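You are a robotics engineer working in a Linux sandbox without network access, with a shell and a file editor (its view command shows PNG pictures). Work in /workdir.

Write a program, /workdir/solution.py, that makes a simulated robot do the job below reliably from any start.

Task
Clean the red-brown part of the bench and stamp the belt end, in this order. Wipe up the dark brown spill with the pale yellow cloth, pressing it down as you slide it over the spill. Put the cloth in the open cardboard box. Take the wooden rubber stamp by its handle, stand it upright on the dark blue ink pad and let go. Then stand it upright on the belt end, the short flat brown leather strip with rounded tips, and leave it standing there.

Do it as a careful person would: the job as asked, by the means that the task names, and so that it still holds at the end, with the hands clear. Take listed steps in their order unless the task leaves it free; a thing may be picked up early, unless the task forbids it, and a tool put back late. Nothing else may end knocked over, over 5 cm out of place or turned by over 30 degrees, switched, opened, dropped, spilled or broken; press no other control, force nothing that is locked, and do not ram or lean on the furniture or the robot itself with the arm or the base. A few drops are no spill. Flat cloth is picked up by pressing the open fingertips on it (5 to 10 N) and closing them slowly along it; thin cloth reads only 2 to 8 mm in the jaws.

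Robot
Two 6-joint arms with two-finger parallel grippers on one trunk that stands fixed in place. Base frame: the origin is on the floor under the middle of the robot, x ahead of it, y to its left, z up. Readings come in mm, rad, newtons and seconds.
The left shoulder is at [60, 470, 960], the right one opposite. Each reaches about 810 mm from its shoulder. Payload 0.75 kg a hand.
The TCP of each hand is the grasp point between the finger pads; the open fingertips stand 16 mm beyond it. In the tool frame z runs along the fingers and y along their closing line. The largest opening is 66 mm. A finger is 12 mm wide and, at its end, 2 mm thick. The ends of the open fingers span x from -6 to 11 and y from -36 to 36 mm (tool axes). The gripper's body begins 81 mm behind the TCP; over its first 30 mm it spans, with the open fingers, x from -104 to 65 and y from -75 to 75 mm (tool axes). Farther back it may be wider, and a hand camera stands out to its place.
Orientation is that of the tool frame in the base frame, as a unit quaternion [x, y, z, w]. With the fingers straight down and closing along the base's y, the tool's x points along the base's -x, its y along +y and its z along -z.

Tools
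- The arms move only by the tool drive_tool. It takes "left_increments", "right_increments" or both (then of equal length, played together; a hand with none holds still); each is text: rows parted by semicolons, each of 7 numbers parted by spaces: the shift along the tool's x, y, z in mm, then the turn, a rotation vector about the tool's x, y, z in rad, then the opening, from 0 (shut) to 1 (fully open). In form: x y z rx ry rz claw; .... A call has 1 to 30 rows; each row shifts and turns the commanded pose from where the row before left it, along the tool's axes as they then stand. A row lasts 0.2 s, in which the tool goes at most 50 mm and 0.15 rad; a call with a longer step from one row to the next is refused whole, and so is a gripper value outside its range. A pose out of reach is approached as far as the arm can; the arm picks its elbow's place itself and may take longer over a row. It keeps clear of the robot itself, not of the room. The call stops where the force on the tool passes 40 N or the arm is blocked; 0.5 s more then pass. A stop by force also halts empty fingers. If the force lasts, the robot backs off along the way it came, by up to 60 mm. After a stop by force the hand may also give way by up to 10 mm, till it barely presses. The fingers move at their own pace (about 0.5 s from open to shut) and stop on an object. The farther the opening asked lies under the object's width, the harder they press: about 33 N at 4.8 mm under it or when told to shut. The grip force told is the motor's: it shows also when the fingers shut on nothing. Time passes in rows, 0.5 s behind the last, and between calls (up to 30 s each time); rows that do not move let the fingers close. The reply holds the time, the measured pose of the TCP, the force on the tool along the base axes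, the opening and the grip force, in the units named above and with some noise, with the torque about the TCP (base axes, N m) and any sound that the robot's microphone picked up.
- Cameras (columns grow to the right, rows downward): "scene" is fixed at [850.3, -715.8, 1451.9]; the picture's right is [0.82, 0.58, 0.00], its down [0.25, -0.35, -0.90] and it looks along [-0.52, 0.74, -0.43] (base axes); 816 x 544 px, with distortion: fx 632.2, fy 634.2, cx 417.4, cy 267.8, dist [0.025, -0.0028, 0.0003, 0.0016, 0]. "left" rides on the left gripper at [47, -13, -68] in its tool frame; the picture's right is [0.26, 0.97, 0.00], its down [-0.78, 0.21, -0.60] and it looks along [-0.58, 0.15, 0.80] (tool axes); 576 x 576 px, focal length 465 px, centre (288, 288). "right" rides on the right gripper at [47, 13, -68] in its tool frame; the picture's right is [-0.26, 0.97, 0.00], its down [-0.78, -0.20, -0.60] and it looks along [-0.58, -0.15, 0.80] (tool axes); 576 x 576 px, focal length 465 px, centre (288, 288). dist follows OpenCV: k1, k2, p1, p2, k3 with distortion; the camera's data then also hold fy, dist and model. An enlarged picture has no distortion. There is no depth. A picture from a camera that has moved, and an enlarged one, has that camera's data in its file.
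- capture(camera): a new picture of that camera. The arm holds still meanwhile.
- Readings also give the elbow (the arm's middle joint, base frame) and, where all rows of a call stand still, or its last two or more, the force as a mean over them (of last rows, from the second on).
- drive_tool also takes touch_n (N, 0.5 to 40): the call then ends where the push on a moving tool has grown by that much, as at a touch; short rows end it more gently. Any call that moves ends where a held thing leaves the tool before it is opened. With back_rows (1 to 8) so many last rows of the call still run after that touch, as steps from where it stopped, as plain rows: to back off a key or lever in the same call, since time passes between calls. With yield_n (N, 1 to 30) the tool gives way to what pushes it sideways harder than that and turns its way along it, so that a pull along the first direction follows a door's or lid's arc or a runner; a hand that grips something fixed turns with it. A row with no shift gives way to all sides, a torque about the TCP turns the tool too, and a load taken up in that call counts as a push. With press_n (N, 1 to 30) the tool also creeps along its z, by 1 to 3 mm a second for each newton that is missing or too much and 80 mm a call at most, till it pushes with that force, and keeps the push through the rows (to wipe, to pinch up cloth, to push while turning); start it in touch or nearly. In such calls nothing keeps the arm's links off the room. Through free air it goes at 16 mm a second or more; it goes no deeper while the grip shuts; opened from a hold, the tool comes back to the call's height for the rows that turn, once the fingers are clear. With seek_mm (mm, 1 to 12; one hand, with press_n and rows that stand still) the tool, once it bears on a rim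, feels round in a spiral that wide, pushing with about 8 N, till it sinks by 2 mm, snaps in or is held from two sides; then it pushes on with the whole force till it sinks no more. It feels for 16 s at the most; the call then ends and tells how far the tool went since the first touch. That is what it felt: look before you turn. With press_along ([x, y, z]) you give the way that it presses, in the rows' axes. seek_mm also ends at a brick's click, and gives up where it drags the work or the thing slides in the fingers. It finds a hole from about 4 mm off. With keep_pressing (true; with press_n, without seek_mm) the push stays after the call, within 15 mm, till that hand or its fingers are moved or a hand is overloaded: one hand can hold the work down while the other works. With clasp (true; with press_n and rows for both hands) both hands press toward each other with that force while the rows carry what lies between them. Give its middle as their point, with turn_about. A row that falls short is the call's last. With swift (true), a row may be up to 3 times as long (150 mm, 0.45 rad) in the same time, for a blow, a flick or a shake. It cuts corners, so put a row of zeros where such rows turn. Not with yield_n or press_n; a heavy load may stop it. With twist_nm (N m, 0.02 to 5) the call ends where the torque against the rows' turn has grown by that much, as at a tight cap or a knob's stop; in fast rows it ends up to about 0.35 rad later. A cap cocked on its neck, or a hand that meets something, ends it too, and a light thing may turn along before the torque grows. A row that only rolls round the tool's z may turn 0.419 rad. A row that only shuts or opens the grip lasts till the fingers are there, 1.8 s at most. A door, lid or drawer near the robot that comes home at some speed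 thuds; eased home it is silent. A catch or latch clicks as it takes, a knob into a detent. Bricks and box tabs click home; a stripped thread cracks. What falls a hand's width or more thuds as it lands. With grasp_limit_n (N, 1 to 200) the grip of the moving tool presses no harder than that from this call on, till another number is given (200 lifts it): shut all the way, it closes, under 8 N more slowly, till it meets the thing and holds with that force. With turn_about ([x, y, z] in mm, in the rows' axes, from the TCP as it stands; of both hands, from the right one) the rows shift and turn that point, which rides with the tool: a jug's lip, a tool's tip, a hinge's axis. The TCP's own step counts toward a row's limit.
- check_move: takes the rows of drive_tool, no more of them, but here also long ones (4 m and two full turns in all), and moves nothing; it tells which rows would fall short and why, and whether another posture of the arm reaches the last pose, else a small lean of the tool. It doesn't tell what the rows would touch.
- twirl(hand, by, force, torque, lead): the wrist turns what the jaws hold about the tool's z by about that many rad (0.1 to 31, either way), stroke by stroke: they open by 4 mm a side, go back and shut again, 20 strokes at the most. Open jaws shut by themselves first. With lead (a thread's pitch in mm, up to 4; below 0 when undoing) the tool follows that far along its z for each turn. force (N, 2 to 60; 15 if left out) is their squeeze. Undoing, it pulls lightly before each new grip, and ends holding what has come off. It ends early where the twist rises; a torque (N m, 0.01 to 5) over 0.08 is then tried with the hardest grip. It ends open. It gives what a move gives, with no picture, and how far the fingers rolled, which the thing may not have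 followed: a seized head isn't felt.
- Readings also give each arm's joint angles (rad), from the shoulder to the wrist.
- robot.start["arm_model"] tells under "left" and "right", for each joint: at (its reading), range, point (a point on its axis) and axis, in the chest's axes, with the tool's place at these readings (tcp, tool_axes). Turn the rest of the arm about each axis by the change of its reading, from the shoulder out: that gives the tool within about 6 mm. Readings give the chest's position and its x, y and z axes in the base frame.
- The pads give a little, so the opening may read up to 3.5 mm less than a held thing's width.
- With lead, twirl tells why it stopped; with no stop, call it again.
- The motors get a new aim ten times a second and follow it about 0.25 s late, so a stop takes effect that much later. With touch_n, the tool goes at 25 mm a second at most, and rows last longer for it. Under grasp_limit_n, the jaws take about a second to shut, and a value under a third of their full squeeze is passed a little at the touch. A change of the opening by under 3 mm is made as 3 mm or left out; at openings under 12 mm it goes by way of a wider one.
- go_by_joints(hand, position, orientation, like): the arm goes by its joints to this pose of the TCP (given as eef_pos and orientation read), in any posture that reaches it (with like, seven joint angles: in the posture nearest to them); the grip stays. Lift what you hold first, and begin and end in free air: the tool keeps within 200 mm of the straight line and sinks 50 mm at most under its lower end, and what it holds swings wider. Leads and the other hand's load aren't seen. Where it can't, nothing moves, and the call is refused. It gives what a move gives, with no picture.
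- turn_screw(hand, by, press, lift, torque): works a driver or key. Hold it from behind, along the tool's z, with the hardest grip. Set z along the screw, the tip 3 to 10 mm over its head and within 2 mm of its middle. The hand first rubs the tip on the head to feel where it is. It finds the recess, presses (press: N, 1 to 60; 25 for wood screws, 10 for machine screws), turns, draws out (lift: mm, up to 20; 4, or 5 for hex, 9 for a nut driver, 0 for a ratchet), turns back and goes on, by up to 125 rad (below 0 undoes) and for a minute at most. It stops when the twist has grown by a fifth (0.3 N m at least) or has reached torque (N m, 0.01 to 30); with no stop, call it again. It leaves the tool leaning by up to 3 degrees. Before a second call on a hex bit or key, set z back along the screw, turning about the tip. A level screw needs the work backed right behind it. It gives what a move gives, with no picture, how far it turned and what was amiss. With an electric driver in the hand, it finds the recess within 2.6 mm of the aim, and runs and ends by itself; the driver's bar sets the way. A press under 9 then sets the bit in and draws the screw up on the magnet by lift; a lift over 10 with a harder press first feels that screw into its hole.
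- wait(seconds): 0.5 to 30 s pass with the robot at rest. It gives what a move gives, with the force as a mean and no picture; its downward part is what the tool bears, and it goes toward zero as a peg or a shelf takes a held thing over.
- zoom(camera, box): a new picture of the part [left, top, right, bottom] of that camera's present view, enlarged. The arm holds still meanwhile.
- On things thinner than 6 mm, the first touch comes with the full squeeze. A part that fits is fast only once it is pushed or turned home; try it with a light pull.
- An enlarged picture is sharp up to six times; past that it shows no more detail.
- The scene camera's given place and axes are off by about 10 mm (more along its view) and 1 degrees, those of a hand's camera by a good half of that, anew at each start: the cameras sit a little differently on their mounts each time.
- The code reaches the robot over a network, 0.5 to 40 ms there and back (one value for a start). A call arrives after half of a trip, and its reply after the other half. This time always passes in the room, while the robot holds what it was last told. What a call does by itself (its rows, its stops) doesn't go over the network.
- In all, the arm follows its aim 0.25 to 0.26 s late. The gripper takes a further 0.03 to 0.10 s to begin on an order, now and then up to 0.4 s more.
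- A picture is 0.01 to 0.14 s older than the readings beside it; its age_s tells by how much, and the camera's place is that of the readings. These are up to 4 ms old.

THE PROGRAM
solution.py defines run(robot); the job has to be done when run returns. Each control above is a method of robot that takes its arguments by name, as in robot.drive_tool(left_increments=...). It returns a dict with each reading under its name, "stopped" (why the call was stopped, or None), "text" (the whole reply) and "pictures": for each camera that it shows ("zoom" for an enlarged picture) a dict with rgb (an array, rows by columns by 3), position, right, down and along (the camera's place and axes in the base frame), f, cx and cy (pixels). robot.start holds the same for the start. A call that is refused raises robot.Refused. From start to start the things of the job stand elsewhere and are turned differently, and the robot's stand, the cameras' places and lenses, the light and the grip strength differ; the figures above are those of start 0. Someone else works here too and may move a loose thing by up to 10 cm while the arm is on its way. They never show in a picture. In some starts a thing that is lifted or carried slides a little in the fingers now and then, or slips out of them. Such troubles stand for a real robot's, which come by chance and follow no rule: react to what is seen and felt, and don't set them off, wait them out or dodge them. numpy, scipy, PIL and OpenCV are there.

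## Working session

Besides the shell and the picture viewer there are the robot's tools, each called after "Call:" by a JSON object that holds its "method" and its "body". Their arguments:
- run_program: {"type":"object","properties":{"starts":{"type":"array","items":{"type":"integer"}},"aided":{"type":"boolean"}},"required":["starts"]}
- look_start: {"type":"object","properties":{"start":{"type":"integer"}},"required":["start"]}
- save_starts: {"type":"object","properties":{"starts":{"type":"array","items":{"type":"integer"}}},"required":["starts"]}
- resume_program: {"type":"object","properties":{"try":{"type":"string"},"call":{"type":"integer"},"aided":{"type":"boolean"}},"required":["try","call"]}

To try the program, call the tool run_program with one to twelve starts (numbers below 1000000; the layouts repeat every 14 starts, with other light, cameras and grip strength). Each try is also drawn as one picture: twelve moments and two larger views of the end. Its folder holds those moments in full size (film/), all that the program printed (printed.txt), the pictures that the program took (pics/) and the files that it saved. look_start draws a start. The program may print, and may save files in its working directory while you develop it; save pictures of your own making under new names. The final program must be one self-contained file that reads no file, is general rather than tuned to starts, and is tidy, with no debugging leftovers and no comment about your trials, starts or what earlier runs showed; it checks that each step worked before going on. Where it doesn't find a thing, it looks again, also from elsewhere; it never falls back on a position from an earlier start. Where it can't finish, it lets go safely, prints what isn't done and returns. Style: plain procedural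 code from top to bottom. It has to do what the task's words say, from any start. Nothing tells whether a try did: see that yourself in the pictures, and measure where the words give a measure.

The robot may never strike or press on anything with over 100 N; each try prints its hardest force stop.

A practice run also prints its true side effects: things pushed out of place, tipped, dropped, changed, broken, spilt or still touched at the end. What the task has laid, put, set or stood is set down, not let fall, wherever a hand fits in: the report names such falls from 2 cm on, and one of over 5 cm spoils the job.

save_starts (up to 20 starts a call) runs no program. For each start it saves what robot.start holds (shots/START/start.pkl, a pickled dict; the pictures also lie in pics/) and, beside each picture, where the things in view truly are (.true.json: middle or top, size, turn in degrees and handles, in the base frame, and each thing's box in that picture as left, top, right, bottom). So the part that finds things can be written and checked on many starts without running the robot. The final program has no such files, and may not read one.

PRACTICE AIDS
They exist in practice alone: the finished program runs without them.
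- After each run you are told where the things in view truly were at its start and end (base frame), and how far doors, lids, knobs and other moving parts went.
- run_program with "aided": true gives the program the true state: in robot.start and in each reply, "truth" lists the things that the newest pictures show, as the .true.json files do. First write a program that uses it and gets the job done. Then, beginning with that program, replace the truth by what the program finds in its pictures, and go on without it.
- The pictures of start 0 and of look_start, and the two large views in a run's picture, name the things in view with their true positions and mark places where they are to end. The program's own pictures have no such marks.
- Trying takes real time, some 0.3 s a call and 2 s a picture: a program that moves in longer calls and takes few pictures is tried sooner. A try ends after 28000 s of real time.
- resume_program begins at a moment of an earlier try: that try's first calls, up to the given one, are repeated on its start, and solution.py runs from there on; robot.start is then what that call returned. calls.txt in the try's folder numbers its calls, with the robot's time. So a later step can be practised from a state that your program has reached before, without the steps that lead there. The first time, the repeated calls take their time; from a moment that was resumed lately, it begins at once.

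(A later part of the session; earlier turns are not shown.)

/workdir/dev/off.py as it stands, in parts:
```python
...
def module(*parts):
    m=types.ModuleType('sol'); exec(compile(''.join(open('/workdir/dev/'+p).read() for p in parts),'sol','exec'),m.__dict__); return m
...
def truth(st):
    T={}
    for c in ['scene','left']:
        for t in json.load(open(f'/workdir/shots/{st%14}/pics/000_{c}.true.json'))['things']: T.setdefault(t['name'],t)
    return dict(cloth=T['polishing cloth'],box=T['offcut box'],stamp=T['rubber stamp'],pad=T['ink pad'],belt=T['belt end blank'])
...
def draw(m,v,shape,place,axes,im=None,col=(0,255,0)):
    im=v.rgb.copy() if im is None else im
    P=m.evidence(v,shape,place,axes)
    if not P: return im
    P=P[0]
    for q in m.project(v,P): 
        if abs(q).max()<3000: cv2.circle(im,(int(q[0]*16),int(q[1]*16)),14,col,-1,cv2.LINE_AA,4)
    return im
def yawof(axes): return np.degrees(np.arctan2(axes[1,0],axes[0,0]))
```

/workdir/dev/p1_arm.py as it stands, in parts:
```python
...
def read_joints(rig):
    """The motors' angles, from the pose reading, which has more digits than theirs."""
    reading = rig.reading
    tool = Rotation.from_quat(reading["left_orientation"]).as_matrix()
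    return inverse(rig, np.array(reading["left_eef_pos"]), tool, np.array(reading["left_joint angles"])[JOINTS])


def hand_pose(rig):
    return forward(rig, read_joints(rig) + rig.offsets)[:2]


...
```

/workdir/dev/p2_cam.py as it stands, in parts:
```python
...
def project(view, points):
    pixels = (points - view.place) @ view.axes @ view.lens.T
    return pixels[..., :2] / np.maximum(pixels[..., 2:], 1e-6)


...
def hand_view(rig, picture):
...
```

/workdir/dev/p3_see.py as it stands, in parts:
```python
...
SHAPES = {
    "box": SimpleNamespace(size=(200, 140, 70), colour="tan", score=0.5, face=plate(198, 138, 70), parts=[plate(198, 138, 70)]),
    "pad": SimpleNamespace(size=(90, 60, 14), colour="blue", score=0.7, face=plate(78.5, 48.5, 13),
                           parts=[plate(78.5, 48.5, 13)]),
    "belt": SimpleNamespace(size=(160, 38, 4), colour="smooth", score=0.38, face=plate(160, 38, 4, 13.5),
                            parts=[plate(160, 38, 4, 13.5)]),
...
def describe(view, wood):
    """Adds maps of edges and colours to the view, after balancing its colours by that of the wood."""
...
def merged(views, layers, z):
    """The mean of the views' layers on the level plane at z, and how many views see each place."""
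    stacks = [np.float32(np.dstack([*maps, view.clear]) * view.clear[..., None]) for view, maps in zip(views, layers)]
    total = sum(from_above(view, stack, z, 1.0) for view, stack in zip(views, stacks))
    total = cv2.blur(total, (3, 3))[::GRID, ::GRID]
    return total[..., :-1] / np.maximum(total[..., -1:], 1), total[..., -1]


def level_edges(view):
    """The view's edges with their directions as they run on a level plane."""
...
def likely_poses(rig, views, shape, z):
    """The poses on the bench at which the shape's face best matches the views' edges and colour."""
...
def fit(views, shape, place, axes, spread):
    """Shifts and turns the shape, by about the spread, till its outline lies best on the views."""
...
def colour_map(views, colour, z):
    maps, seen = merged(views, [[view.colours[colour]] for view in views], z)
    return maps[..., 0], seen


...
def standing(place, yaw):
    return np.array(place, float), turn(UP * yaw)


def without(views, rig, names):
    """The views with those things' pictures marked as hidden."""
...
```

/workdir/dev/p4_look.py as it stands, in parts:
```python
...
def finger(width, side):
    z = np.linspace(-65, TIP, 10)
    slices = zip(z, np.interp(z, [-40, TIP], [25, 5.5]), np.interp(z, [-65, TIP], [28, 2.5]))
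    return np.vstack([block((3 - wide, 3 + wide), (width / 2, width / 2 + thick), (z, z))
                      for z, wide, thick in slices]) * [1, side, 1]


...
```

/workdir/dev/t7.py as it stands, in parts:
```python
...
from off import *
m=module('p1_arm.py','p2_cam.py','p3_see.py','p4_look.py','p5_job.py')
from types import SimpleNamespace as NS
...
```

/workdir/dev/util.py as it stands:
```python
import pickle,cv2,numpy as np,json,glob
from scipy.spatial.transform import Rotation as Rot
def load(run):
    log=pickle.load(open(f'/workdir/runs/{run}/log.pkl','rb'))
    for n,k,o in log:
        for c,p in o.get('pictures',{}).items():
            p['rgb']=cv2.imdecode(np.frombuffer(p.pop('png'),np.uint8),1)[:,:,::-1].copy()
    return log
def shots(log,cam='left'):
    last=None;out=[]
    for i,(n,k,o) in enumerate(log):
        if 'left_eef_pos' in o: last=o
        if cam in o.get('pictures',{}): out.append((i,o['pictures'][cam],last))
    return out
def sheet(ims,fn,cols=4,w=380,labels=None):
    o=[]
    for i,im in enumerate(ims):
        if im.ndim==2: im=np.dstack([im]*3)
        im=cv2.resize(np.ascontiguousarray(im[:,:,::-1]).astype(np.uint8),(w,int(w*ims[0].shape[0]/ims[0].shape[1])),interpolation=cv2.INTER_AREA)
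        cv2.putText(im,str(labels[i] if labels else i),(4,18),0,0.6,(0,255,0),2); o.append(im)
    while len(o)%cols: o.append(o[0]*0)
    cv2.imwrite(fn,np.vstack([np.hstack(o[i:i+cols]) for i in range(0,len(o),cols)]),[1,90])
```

Call:
{"method": "run_program", "body": {"starts": [2,4], "aided": true}}

```text
start 2: the program crashed; ended at 83 s after 63 calls; force stops 0; side effects: none; picture: runs/011_start2/film.png
truly, at the start (base frame, mm): polishing cloth middle [701.0, 259.0, 886.0], its own corners [[600.0, 256.0, 886.0], [702.0, 163.0, 886.0], [798.0, 261.0, 888.0], [697.0, 354.0, 886.0]], 100% lying open; offcut box middle [489.0, -6.0, 920.0], turned -103.0 degrees; rubber stamp middle [503.0, 394.0, 924.0], turned -25.0 degrees; ink pad middle [373.0, 225.0, 892.0], turned -72.0 degrees; belt end blank middle [325.0, 113.0, 887.0], turned -45.0 degrees; small leather offcut middle [468.0, 43.0, 890.0], turned -104.0 degrees
truly, at the end (base frame, mm): polishing cloth middle [701.0, 259.0, 886.0], its own corners [[600.0, 256.0, 886.0], [702.0, 163.0, 886.0], [798.0, 261.0, 888.0], [697.0, 354.0, 886.0]], 100% lying open; offcut box middle [489.0, -6.0, 920.0], turned -103.0 degrees; rubber stamp middle [503.0, 394.0, 924.0], turned -25.0 degrees; ink pad middle [373.0, 225.0, 892.0], turned -72.0 degrees; belt end blank middle [325.0, 113.0, 887.0], turned -45.0 degrees; small leather offcut middle [468.0, 43.0, 890.0], turned -104.0 degrees; small leather offcut middle [529.0, 30.0, 890.0], turned -86.0 degrees; small leather offcut middle [509.0, -58.0, 890.0], turned -107.0 degrees
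Traceback (most recent call last):
  File "solution.py", line 1085, in run
    _run(r)
    ~~~~^^^
  File "solution.py", line 1038, in run
    survey(rig, ["stamp", "box", "pad", "belt", "cloth", "spill"])
    ~~~~~~^^^^^^^^^^^^^^^^^^^^^^^^^^^^^^^^^^^^^^^^^^^^^^^^^^^^^^^^
  File "solution.py", line 723, in survey
    raise GiveUp(f"not found: {', '.join(missing)}")
<run_path>.GiveUp: not found: belt

start 4: the program ran to its end; ended at 208 s after 146 calls; force stops 0; side effects: none; picture: runs/011_start4/film.png
truly, at the start (base frame, mm): polishing cloth middle [701.0, 259.0, 886.0], its own corners [[600.0, 256.0, 886.0], [702.0, 163.0, 886.0], [798.0, 261.0, 888.0], [697.0, 354.0, 886.0]], 100% lying open; offcut box middle [515.0, -28.0, 920.0], turned 33.0 degrees; rubber stamp middle [549.0, 356.0, 924.0], turned -73.0 degrees; ink pad middle [432.0, 125.0, 892.0], turned -35.0 degrees; belt end blank middle [325.0, 113.0, 887.0], turned -45.0 degrees
truly, at the end (base frame, mm): polishing cloth middle [509.0, -27.0, 911.0], its own corners [[451.0, 2.0, 890.0], [517.0, -40.0, 894.0], [560.0, -63.0, 893.0], [527.0, -10.0, 892.0]], 28% lying open; offcut box middle [515.0, -28.0, 920.0], turned 32.0 degrees; rubber stamp middle [324.0, 117.0, 928.0], turned 135.0 degrees; ink pad middle [432.0, 125.0, 892.0], turned -35.0 degrees; belt end blank middle [325.0, 113.0, 887.0], turned -45.0 degrees
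truly, parts that move: sanding drum turns from 0 (shut) to 360 (open) degrees: 0 at the start, 0 to 0 on the way, 0 at the end; rotary tool switch slides from 0 (shut) to 7 (open) mm: 0 at the start, 0 to 0 on the way, 0 at the end
 w 66.1 0.1 F [-13.3, 13.0, -8.7] 
#84 t135 grip plan [0.0, -40.0, 10.03, 72.73] | w 66.1 0.1 F [-13.3, 13.0, -8.7] 
#87 t140 stamp at 50 [-0.06, 0.76, 0.0] 0.89 1.0 | w 66.1 0.1 F [-21.7, 3.7, -6.8] 
#90 t142 stamp at 12 [-0.05, 0.12, 0.0] 0.87 1.0 | w 66.1 0.0 F [1.5, -0.5, 5.9] 
#91 t143 at grip [0.47, 0.19, 0.6] | w 66.1 0.0 F [4.1, -0.2, 5.8] 
#92 t145 gripped [0.19, 0.29, -0.1] | w 22.0 33.2 F [1.4, 0.8, 6.4] 
#96 t153 held [-0.99, 0.97, -0.64] [-0.29, -0.1, -0.08] 0.76 0.74 | w 22.0 33.1 F [-10.8, 12.0, -3.4] 
#96 t153 target [0.18, -0.77, 0.0] 0.8 0.58 | w 22.0 33.1 F [-10.8, 12.0, -3.4] 
#97 t154 hover [0.96, 0.84, 17.31] | w 22.0 33.0 F [-11.8, 10.5, -3.2] 
#99 t155 held [0.25, -0.55, -0.22] [0.11, 0.17, -0.48] 0.81 0.73 | w 22.0 33.6 F [-10.2, 11.1, -3.5] 
#99 t155 target [0.01, -0.91, 0.0] 0.81 0.57 | w 22.0 33.6 F [-10.2, 11.1, -3.5] 
#101 t157 hover [0.49, 0.22, 9.62] | w 22.0 33.0 F [-16.3, 14.9, -6.4] 
#102 t158 touch [0.38, -0.65, 1.34] | w 22.0 33.3 F [3.2, -3.2, 9.5] 
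#103 t160 set [0.48, -0.76, 1.16] | w 22.0 33.0 F [7.6, -6.5, 10.6] 
#105 t163 opened [-0.99, -0.81, -2.25] | w 66.1 0.1 F [1.1, -2.3, 4.7] 
#112 t171 off pad [-1.62, -0.64, 0.02] 0.88 0.92 | w 66.1 0.0 F [15.7, -16.3, 6.7] 
#118 t176 off belt [-69.64, -84.73, 0.19] 0.87 0.62 | w 66.1 0.0 F [8.6, -12.9, 6.5] 
#118 t176 grip plan [0.0, 50.0, 31.87, 50.26] | w 66.1 0.0 F [8.6, -12.9, 6.5] 
#121 t180 stamp at 50 [-0.51, -1.47, 0.0] 0.82 1.0 | w 66.1 0.1 F [-19.2, 16.7, -8.9] 
#124 t182 stamp at 12 [0.42, -0.08, 0.0] 0.77 1.0 | w 66.1 0.1 F [19.5, -18.9, 4.3] 
#125 t183 at grip [-0.18, 1.05, -1.15] | w 66.1 0.1 F [4.7, -3.3, 7.0] 
#126 t185 gripped [0.02, 1.54, -1.96] | w 21.5 32.7 F [2.3, -1.8, 7.7] 
#130 t190 held [-1.46, -1.06, -0.6] [-1.29, 1.24, 3.36] 0.56 0.7 | w 21.5 33.3 F [11.8, -13.9, 1.2] 
#130 t190 target [0.86, -0.54, 0.0] 0.37 0.34 | w 21.5 33.3 F [11.8, -13.9, 1.2] 
#131 t191 hover [0.43, -0.37, 17.02] | w 21.5 32.5 F [2.3, -2.6, 6.0] 
#133 t192 held [2.56, 1.63, -0.58] [1.09, -1.29, -0.49] 0.7 0.71 | w 21.5 33.3 F [1.9, -0.7, 3.7] 
#133 t192 target [1.5, -0.85, 0.0] 0.2 0.35 | w 21.5 33.3 F [1.9, -0.7, 3.7] 
#134 t192 hover [-1.07, -0.41, 11.19] | w 21.5 33.6 F [2.3, -3.3, 7.1] 
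#135 t194 touch [0.13, 1.69, 0.52] | w 21.5 33.1 F [1.2, -3.1, 8.1] 
#136 t196 set [0.32, 1.88, 0.32] | w 21.5 32.4 F [0.2, -0.9, 9.5] 
#138 t198 opened [1.02, 0.46, -3.1] | w 65.5 0.0 F [4.5, -4.8, 4.5] 
#145 t206 off belt [2.16, -1.37, 0.01] 0.86 0.48 | w 65.5 0.1 F [0.5, -0.4, -8.3]
```

```bash
cd /workdir && cat runs/011_start4/printed.txt | head -40; cd dev; cat > pics.py <<'E'
# pics.py run [first last] [cam] -> a.jpg
from off import *
run=sys.argv[1]; a,b=(int(sys.argv[2]),int(sys.argv[3])) if len(sys.argv)>3 else (0,9999); cam=sys.argv[4] if len(sys.argv)>4 else None
L=load(run); ims=[];lab=[]
for i,(n,k,o) in enumerate(L):
    for c,p in o.get('pictures',{}).items():
        if a<=i<=b and (cam is None or c==cam) and c!='right':
            im=p['rgb']; h,w=im.shape[:2]
            if w>h: im=im[:,(w-h)//2:(w-h)//2+h]
            ims.append(im); lab.append(f'{i} {c}')
cols=3 if len(ims)<=6 else 4 if len(ims)<=12 else 6 if len(ims)<=24 else 8
sheet(ims,'a.jpg',cols,min(576,1800//cols),lab); print(len(ims))
E
python pics.py 011_start4 20 82
```

```text
#21 t22 survey 889.43 [558.75, 353.56, 889.43] [523.5, -27.54, 889.43] [440.03, 123.5, 889.43] [332.7, 111.92, 889.43] [711.11, 256.11, 889.43] [538.59, 218.1, 889.43] | w 66.1 0.0 F [15.9, -8.0, 9.3] 
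#27 t42 pinch 31.93 [711.9, 256.49, 891.43] lean 33 yaw -18 | w 66.1 0.0 F [-23.0, 7.4, -7.7] 
#33 t48 under 0.9800000190734863 | w 66.1 0.1 F [32.0, -10.8, 2.2] 
#35 t52 pressed [2.37, 0.23, 2.49] | w 66.1 0.2 F [-2.8, -0.2, 9.1] 
#36 t60 pinched [3.56, 0.63, 2.35] | w 2.0 33.1 F [8.5, -2.3, 11.2] 
#38 t64 wipe 26.49 8 lean 6 yaw -58 | w 2.0 33.1 F [-1.6, 0.9, -8.6] 
#42 t72 level 1.2 | w 2.0 33.3 F [18.0, -10.2, 10.8] 
#43 t77 stroke [-7.56, -14.52, 0.24] | w 2.0 32.5 F [-22.1, 5.3, 13.4] 
#44 t77 level 0.24 | w 2.0 32.5 F [-22.1, 5.3, 13.4] 
#45 t82 stroke [5.33, 10.17, 0.22] | w 2.0 33.3 F [-23.1, 11.0, 13.2] 
#51 t87 wipe 27.47 10 lean 3 yaw -58 | w 2.0 33.1 F [8.4, -3.0, -1.3] 
#55 t96 level 2.1 | w 2.0 33.8 F [17.8, -9.6, 14.2] 
#56 t100 stroke [2.76, -9.97, 0.17] | w 2.0 32.9 F [19.9, -11.6, 14.8] 
#57 t100 level 0.17 | w 2.0 32.9 F [19.9, -11.6, 14.8] 
#58 t104 stroke [0.86, 1.75, -0.11] | w 2.0 33.6 F [18.5, -10.1, 13.0] 
#59 t104 level -0.11 | w 2.0 33.6 F [18.5, -10.1, 13.0] 
#60 t106 stroke [8.53, 18.01, -0.36] | w 2.0 33.0 F [-11.2, 14.0, 14.8] 
#66 t112 drop 15.98 [0.0, 0.0, 50.0] lean 33 yaw -47 | w 2.0 33.3 F [-24.6, 5.5, -14.9] 
#70 t119 down [-0.88, 0.96, 3.99] | w 2.0 33.1 F [19.9, -21.7, 1.7] 
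#84 t135 off pad [36.88, -256.37, -0.66] 0.9 0.95 | w 66.1 0.1 F [-13.3, 13.0, -8.7] 
#84 t135 grip plan [0.0, -40.0, 10.03, 72.73] | w 66.1 0.1 F [-13.3, 13.0, -8.7] 
#87 t140 stamp at 50 [-0.06, 0.76, 0.0] 0.89 1.0 | w 66.1 0.1 F [-21.7, 3.7, -6.8] 
#90 t142 stamp at 12 [-0.05, 0.12, 0.0] 0.87 1.0 | w 66.1 0.0 F [1.5, -0.5, 5.9] 
#91 t143 at grip [0.47, 0.19, 0.6] | w 66.1 0.0 F [4.1, -0.2, 5.8] 
#92 t145 gripped [0.19, 0.29, -0.1] | w 22.0 33.2 F [1.4, 0.8, 6.4] 
#96 t153 held [-0.99, 0.97, -0.64] [-0.29, -0.1, -0.08] 0.76 0.74 | w 22.0 33.1 F [-10.8, 12.0, -3.4] 
#96 t153 target [0.18, -0.77, 0.0] 0.8 0.58 | w 22.0 33.1 F [-10.8, 12.0, -3.4] 
#97 t154 hover [0.96, 0.84, 17.31] | w 22.0 33.0 F [-11.8, 10.5, -3.2] 
#99 t155 held [0.25, -0.55, -0.22] [0.11, 0.17, -0.48] 0.81 0.73 | w 22.0 33.6 F [-10.2, 11.1, -3.5] 
#99 t155 target [0.01, -0.91, 0.0] 0.81 0.57 | w 22.0 33.6 F [-10.2, 11.1, -3.5] 
#101 t157 hover [0.49, 0.22, 9.62] | w 22.0 33.0 F [-16.3, 14.9, -6.4] 
#102 t158 touch [0.38, -0.65, 1.34] | w 22.0 33.3 F [3.2, -3.2, 9.5] 
#103 t160 set [0.48, -0.76, 1.16] | w 22.0 33.0 F [7.6, -6.5, 10.6] 
#105 t163 opened [-0.99, -0.81, -2.25] | w 66.1 0.1 F [1.1, -2.3, 4.7] 
#112 t171 off pad [-1.62, -0.64, 0.02] 0.88 0.92 | w 66.1 0.0 F [15.7, -16.3, 6.7] 
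#118 t176 off belt [-69.64, -84.73, 0.19] 0.87 0.62 | w 66.1 0.0 F [8.6, -12.9, 6.5] 
#118 t176 grip plan [0.0, 50.0, 31.87, 50.26] | w 66.1 0.0 F [8.6, -12.9, 6.5] 
#121 t180 stamp at 50 [-0.51, -1.47, 0.0] 0.82 1.0 | w 66.1 0.1 F [-19.2, 16.7, -8.9] 
#124 t182 stamp at 12 [0.42, -0.08, 0.0] 0.77 1.0 | w 66.1 0.1 F [19.5, -18.9, 4.3] 
#125 t183 at grip [-0.18, 1.05, -1.15] | w 66.1 0.1 F [4.7, -3.3, 7.0] 
19
```

View /workdir/dev/a.jpg

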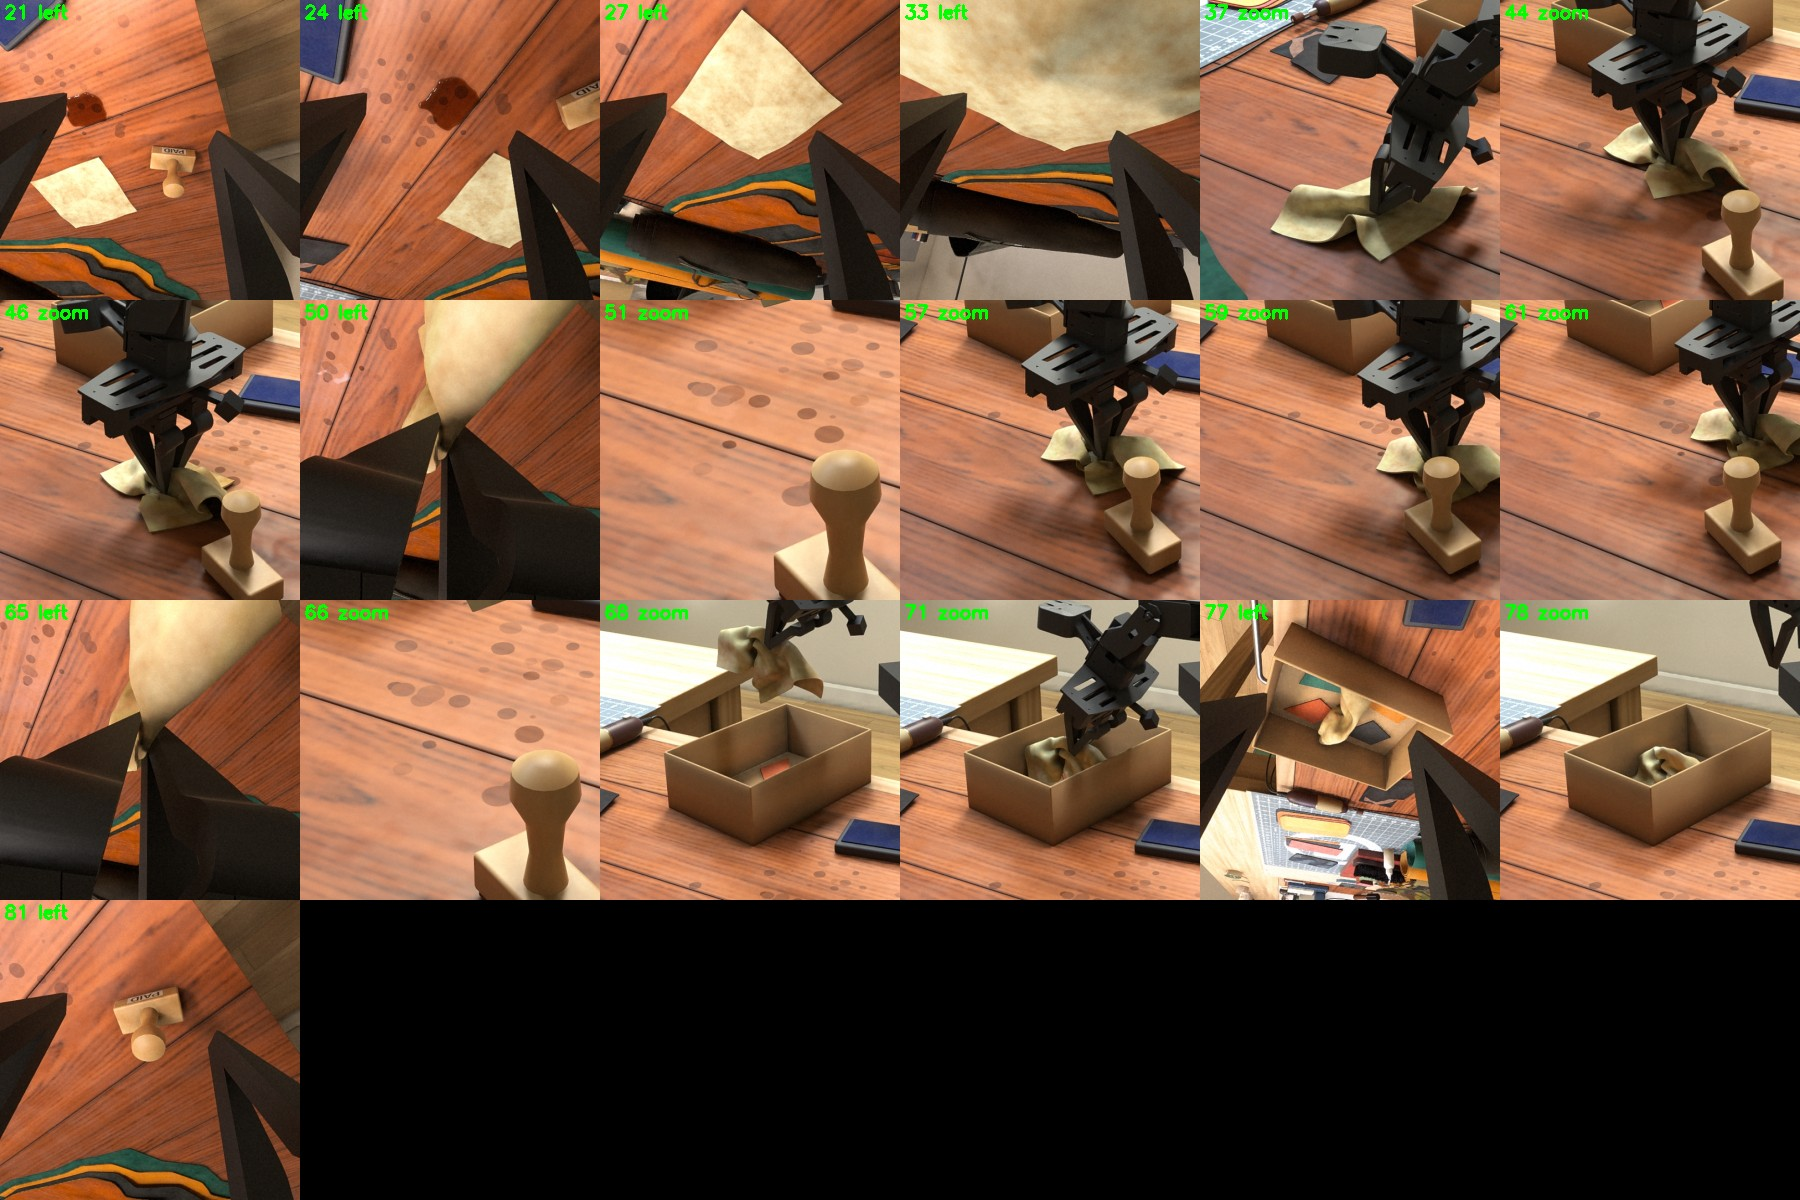

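```bash
cd /workdir/dev && cat >> off.py <<'E'
PARTS=('p1_arm.py','p2_cam.py','p3_see.py','p4_look.py','p5_job.py')
def replay(m,run):
    """-> L, at(i) giving (rig as at picture i, view)"""
    L=load(run); S,inland=pickle.load(open(f'/workdir/runs/{run}/states.pkl','rb'))
    def at(i,cal=None):
        rig=types.SimpleNamespace(**pickle.loads(S[i])); rig.inland=inland; rig.scene=None; rig.robot=types.SimpleNamespace(start=L[0][2])
        last=pickle.loads(S[max(S)])
        if rig.wood is None:
            for k in ('offsets','mount','bench','wood'): setattr(rig,k,last[k])
        rig.reading=[o for n,k,o in L[:i+1] if 'left_eef_pos' in o][-1]
        p=L[i][2]['pictures'].get('left')
        return rig,(m.describe(m.hand_view(rig,p),rig.wood) if p else None)
    return L,at
E
cat > t8.py <<'E'
from off import *
m=module(*PARTS); L,at=replay(m,'011_start2'); T=truth(2)
I=[i for i,p,r in shots(L)][1:]; V=[at(i)[1] for i in I]; rig=at(I[-1])[0]
print(rig.bench,np.degrees(rig.offsets),rig.wood,{n:t.place for n,t in rig.things.items()})
sh=m.SHAPES['belt']; sp=np.array([2.5,2.5,0,0,0,4/160])
for k in range(3):
    vs=V[7*k:7*k+7]
    for p,a in m.likely_poses(rig,vs,sh,rig.bench):
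        f=m.fit(vs,sh,p,a,sp); print(k,p,f.place,round(yawof(f.axes),1),round(f.score,2),round(f.seen,2),round(f.colour,2))
sheet([v.rgb for v in V[:8]]+[np.uint8(255*v.colours['smooth']) for v in V[:4]],'a.jpg',4,450)
E
python t8.py
```

```text
884.9300548576596 [ 0.   -0.09  0.27 -1.88  1.19  1.07] [208. 115.  72.] {'stamp': array([498.85, 399.97, 884.93]), 'box': array([488.95,   1.5 , 884.93]), 'pad': array([371.07, 229.41, 884.93]), 'cloth': array([700.22, 266.79, 884.93]), 'spill': array([528.2 , 226.21, 884.93])}
0 [ 694.   -222.    884.93] [ 695.17 -222.53  884.93] 41.7 0.0 1.0 0.0
0 [ 872.   -114.    884.93] [ 871.9  -114.59  884.93] 44.0 0.0 1.0 0.0
0 [ 666.   -196.    884.93] [ 664.71 -196.75  884.93] 44.3 0.05 1.0 0.08
0 [ 706.   -242.    884.93] [ 707.01 -243.95  884.93] 17.9 0.0 1.0 0.0
0 [792.   -52.   884.93] [792.79 -50.65 884.93] 147.5 0.0 1.0 0.0
1 [ 696.   -222.    884.93] [ 693.16 -219.72  884.93] 40.8 0.0 1.0 0.0
1 [ 708.   -238.    884.93] [ 707.9  -237.73  884.93] 20.7 0.0 1.0 0.0
1 [ 874.   -116.    884.93] [ 871.56 -113.82  884.93] 47.0 0.0 1.0 0.0
1 [ 670.   -114.    884.93] [ 670.39 -113.04  884.93] 135.6 0.03 1.0 0.04
1 [ 668.   -196.    884.93] [ 661.8  -194.05  884.93] 42.5 0.06 1.0 0.07
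2 [ 694.   -222.    884.93] [ 693.82 -222.1   884.93] 40.8 0.0 1.0 0.0
2 [ 872.   -114.    884.93] [ 870.47 -114.74  884.93] 45.4 0.0 1.0 0.0
2 [ 662.   -194.    884.93] [ 661.17 -193.5   884.93] 41.7 0.07 1.0 0.1
2 [792.   -52.   884.93] [793.   -48.78 884.93] 147.5 0.01 1.0 0.02
2 [ 706.   -242.    884.93] [ 704.96 -240.35  884.93] 20.2 0.0 1.0 0.0
```

View /workdir/dev/a.jpg

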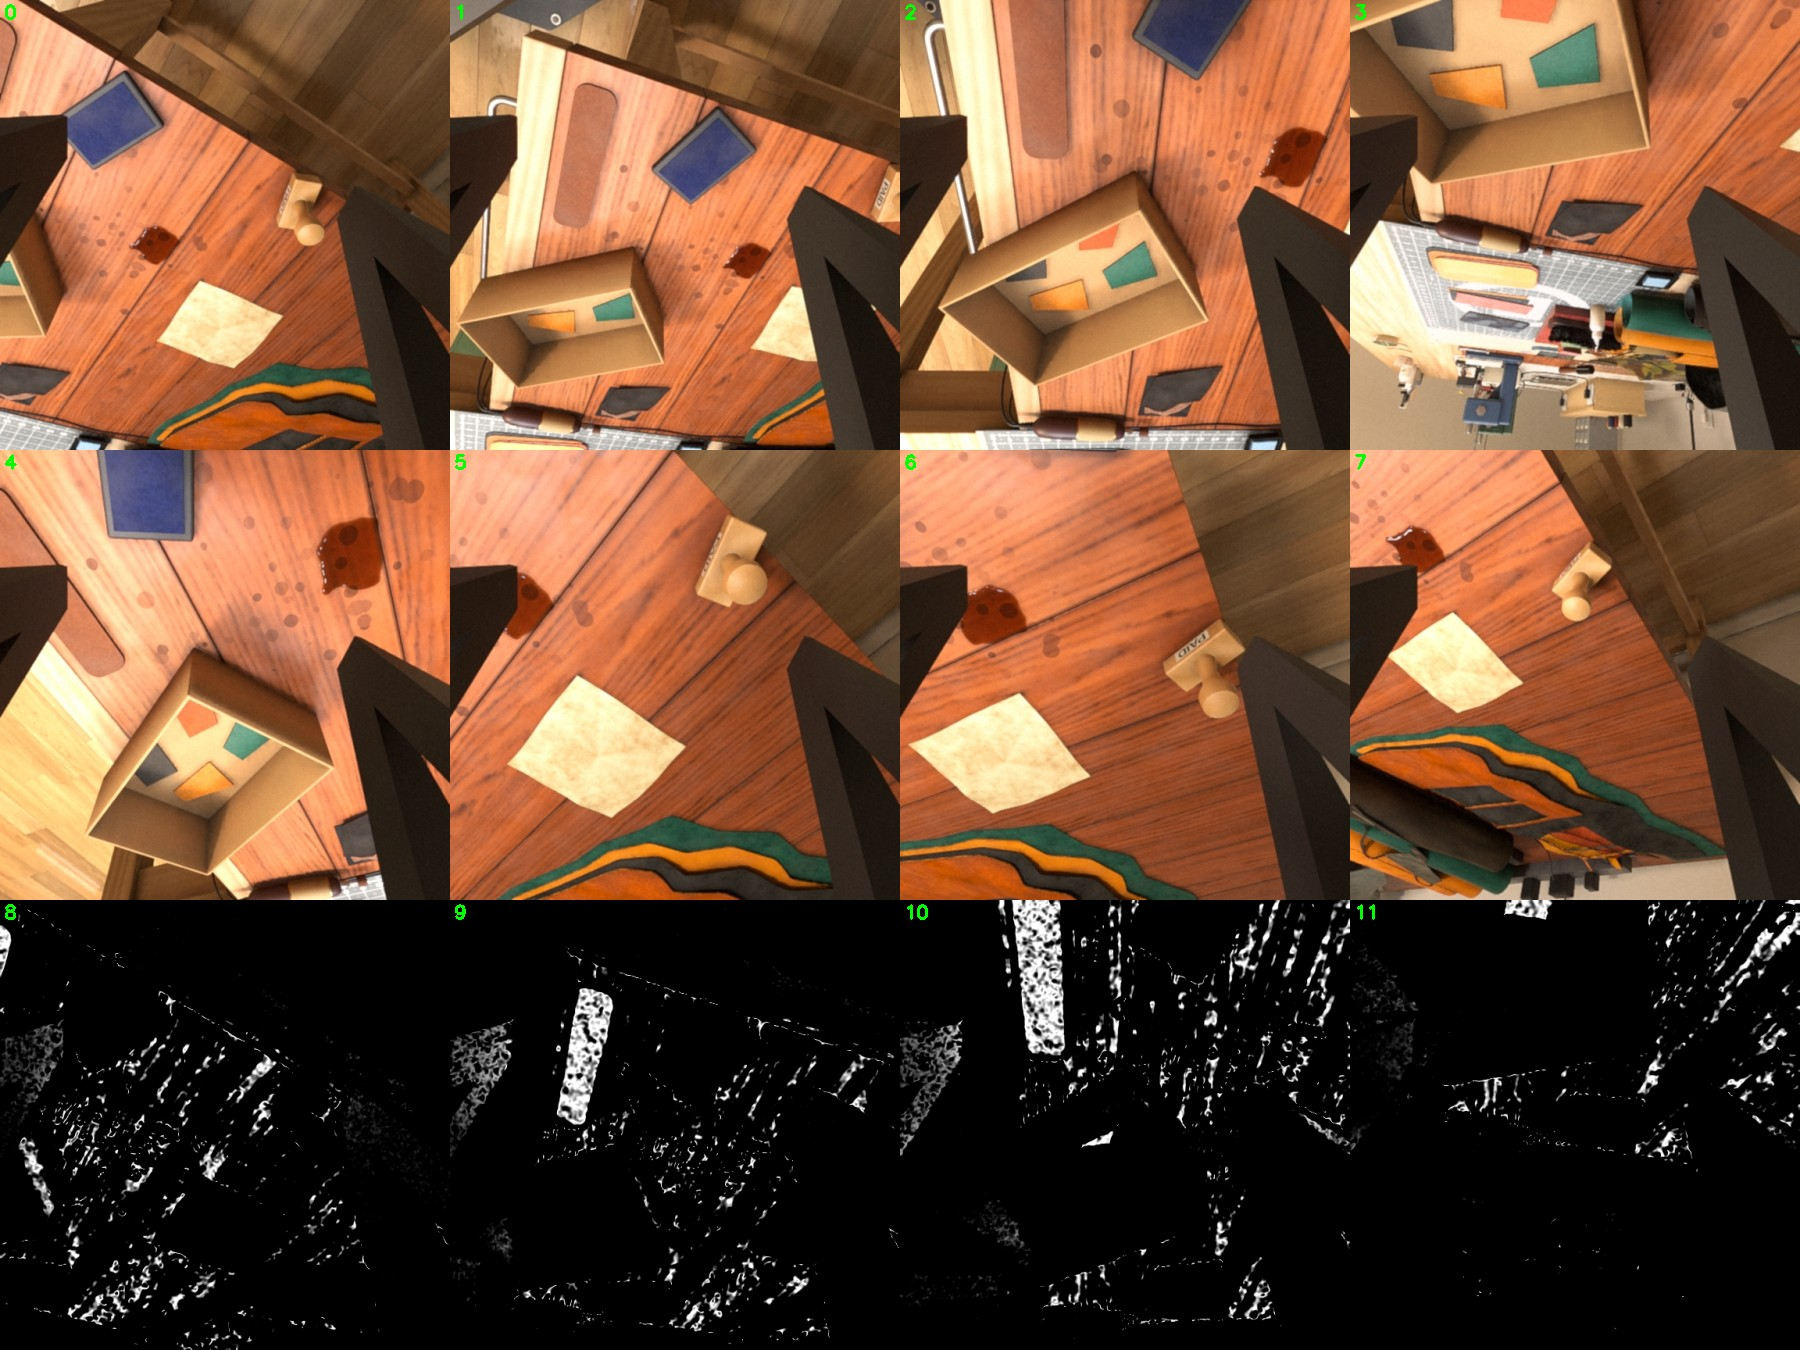

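```bash
cd /workdir/dev && cat > t8.py <<'E'
from off import *
m=module(*PARTS); L,at=replay(m,'011_start2'); T=truth(2)
I=[i for i,p,r in shots(L)][1:]; V=[at(i)[1] for i in I]; rig=at(I[-1])[0]
vs=V[:7]
rgb,seen=m.merged(vs,[list(v.rgb.transpose(2,0,1).astype(np.float32)) for v in vs],rig.bench)
wood=m.colour_map(vs,'wood',rig.bench)[0]; sm=m.colour_map(vs,'smooth',rig.bench)[0]
e=m.merged(vs,[(x.real,x.imag) for v in vs for x in [m.level_edges(v)]],rig.bench+4)[0]
im=np.uint8(rgb).copy(); c=cv2.findContours(np.uint8(rig.inland>0),0,1)[0]; cv2.drawContours(im,c,-1,(0,255,0),1)
sheet([im,np.uint8(255*wood),np.uint8(255*sm),np.uint8(255*np.hypot(e[...,0],e[...,1]).clip(0,1))],'a.jpg',4,450)
f=m.fit(vs,m.SHAPES['belt'],*m.standing([322,118,rig.bench],np.radians(-45)),np.array([2.5,2.5,0,0,0,4/160])); print(f)
E
python t8.py
```

```text
namespace(place=array([323.86, 118.49, 884.93]), axes=array([[ 0.71,  0.71,  0.  ],
       [-0.71,  0.71,  0.  ],
       [ 0.  ,  0.  ,  1.  ]]), score=np.float64(0.5674237884694963), seen=np.float64(1.0), colour=np.float32(0.70263463))
```

View /workdir/dev/a.jpg

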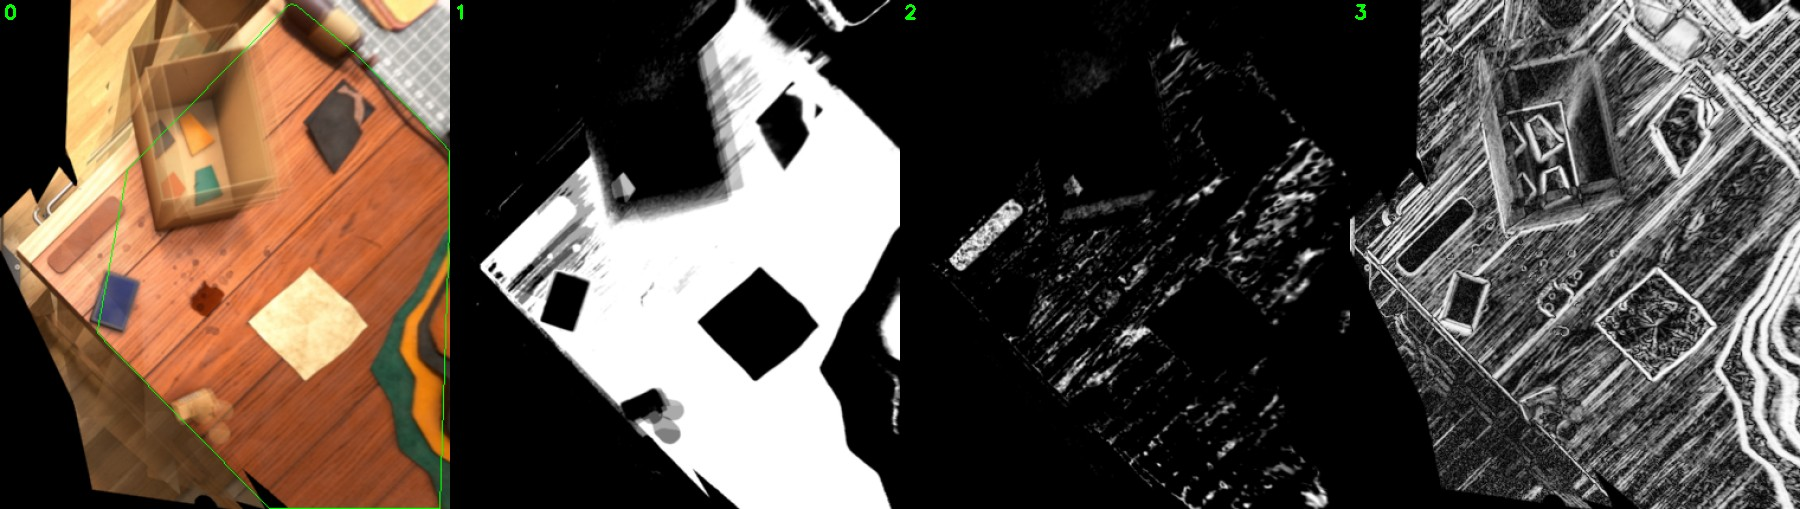

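```bash
cd /workdir/dev && cat > t9.py <<'E'
from off import *
m=module(*PARTS); run=sys.argv[1]; L,at=replay(m,run); ims=[];lab=[]
for i in range(int(sys.argv[2]),min(int(sys.argv[3]),len(L))):
    P=L[i][2].get('pictures',{})
    if 'left' in P and i>0:
        rig,v=at(i); im=(v.rgb*(0.5+0.5*v.clear[...,None])).astype(np.uint8)
        tcp,tool=m.hand_pose(rig)
        if rig.held: rig.things['stamp'].place,rig.things['stamp'].axes=tcp+tool@rig.held[0],tool@rig.held[1]
        for n in m.SHAPES:
            if n in rig.things: draw(m,v if n=='stamp' else m.without([v],rig,['stamp'])[0],m.SHAPES[n],rig.things[n].place,rig.things[n].axes,im)
        vv=types.SimpleNamespace(lens=v.lens,place=rig.mount[0],axes=rig.mount[1])
        for side in (1,-1):
            F=m.finger(v.width,side); F=F[(F-vv.place)@vv.axes[:,2]>5]
            cv2.polylines(im,[cv2.convexHull(np.int32(m.project(vv,F)))],True,(0,255,255),1)
        ims.append(im); lab.append(i)
    if 'zoom' in P and len(sys.argv)<5: ims.append(P['zoom']['rgb'][:,137:679]); lab.append(i)
cols=3 if len(ims)<=6 else 4 if len(ims)<=12 else 5 if len(ims)<=20 else 7
sheet(ims,'a.jpg',cols,min(576,1900//cols),lab)
E
python t9.py 011_start4 60 150
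```

```text
(no output)
```

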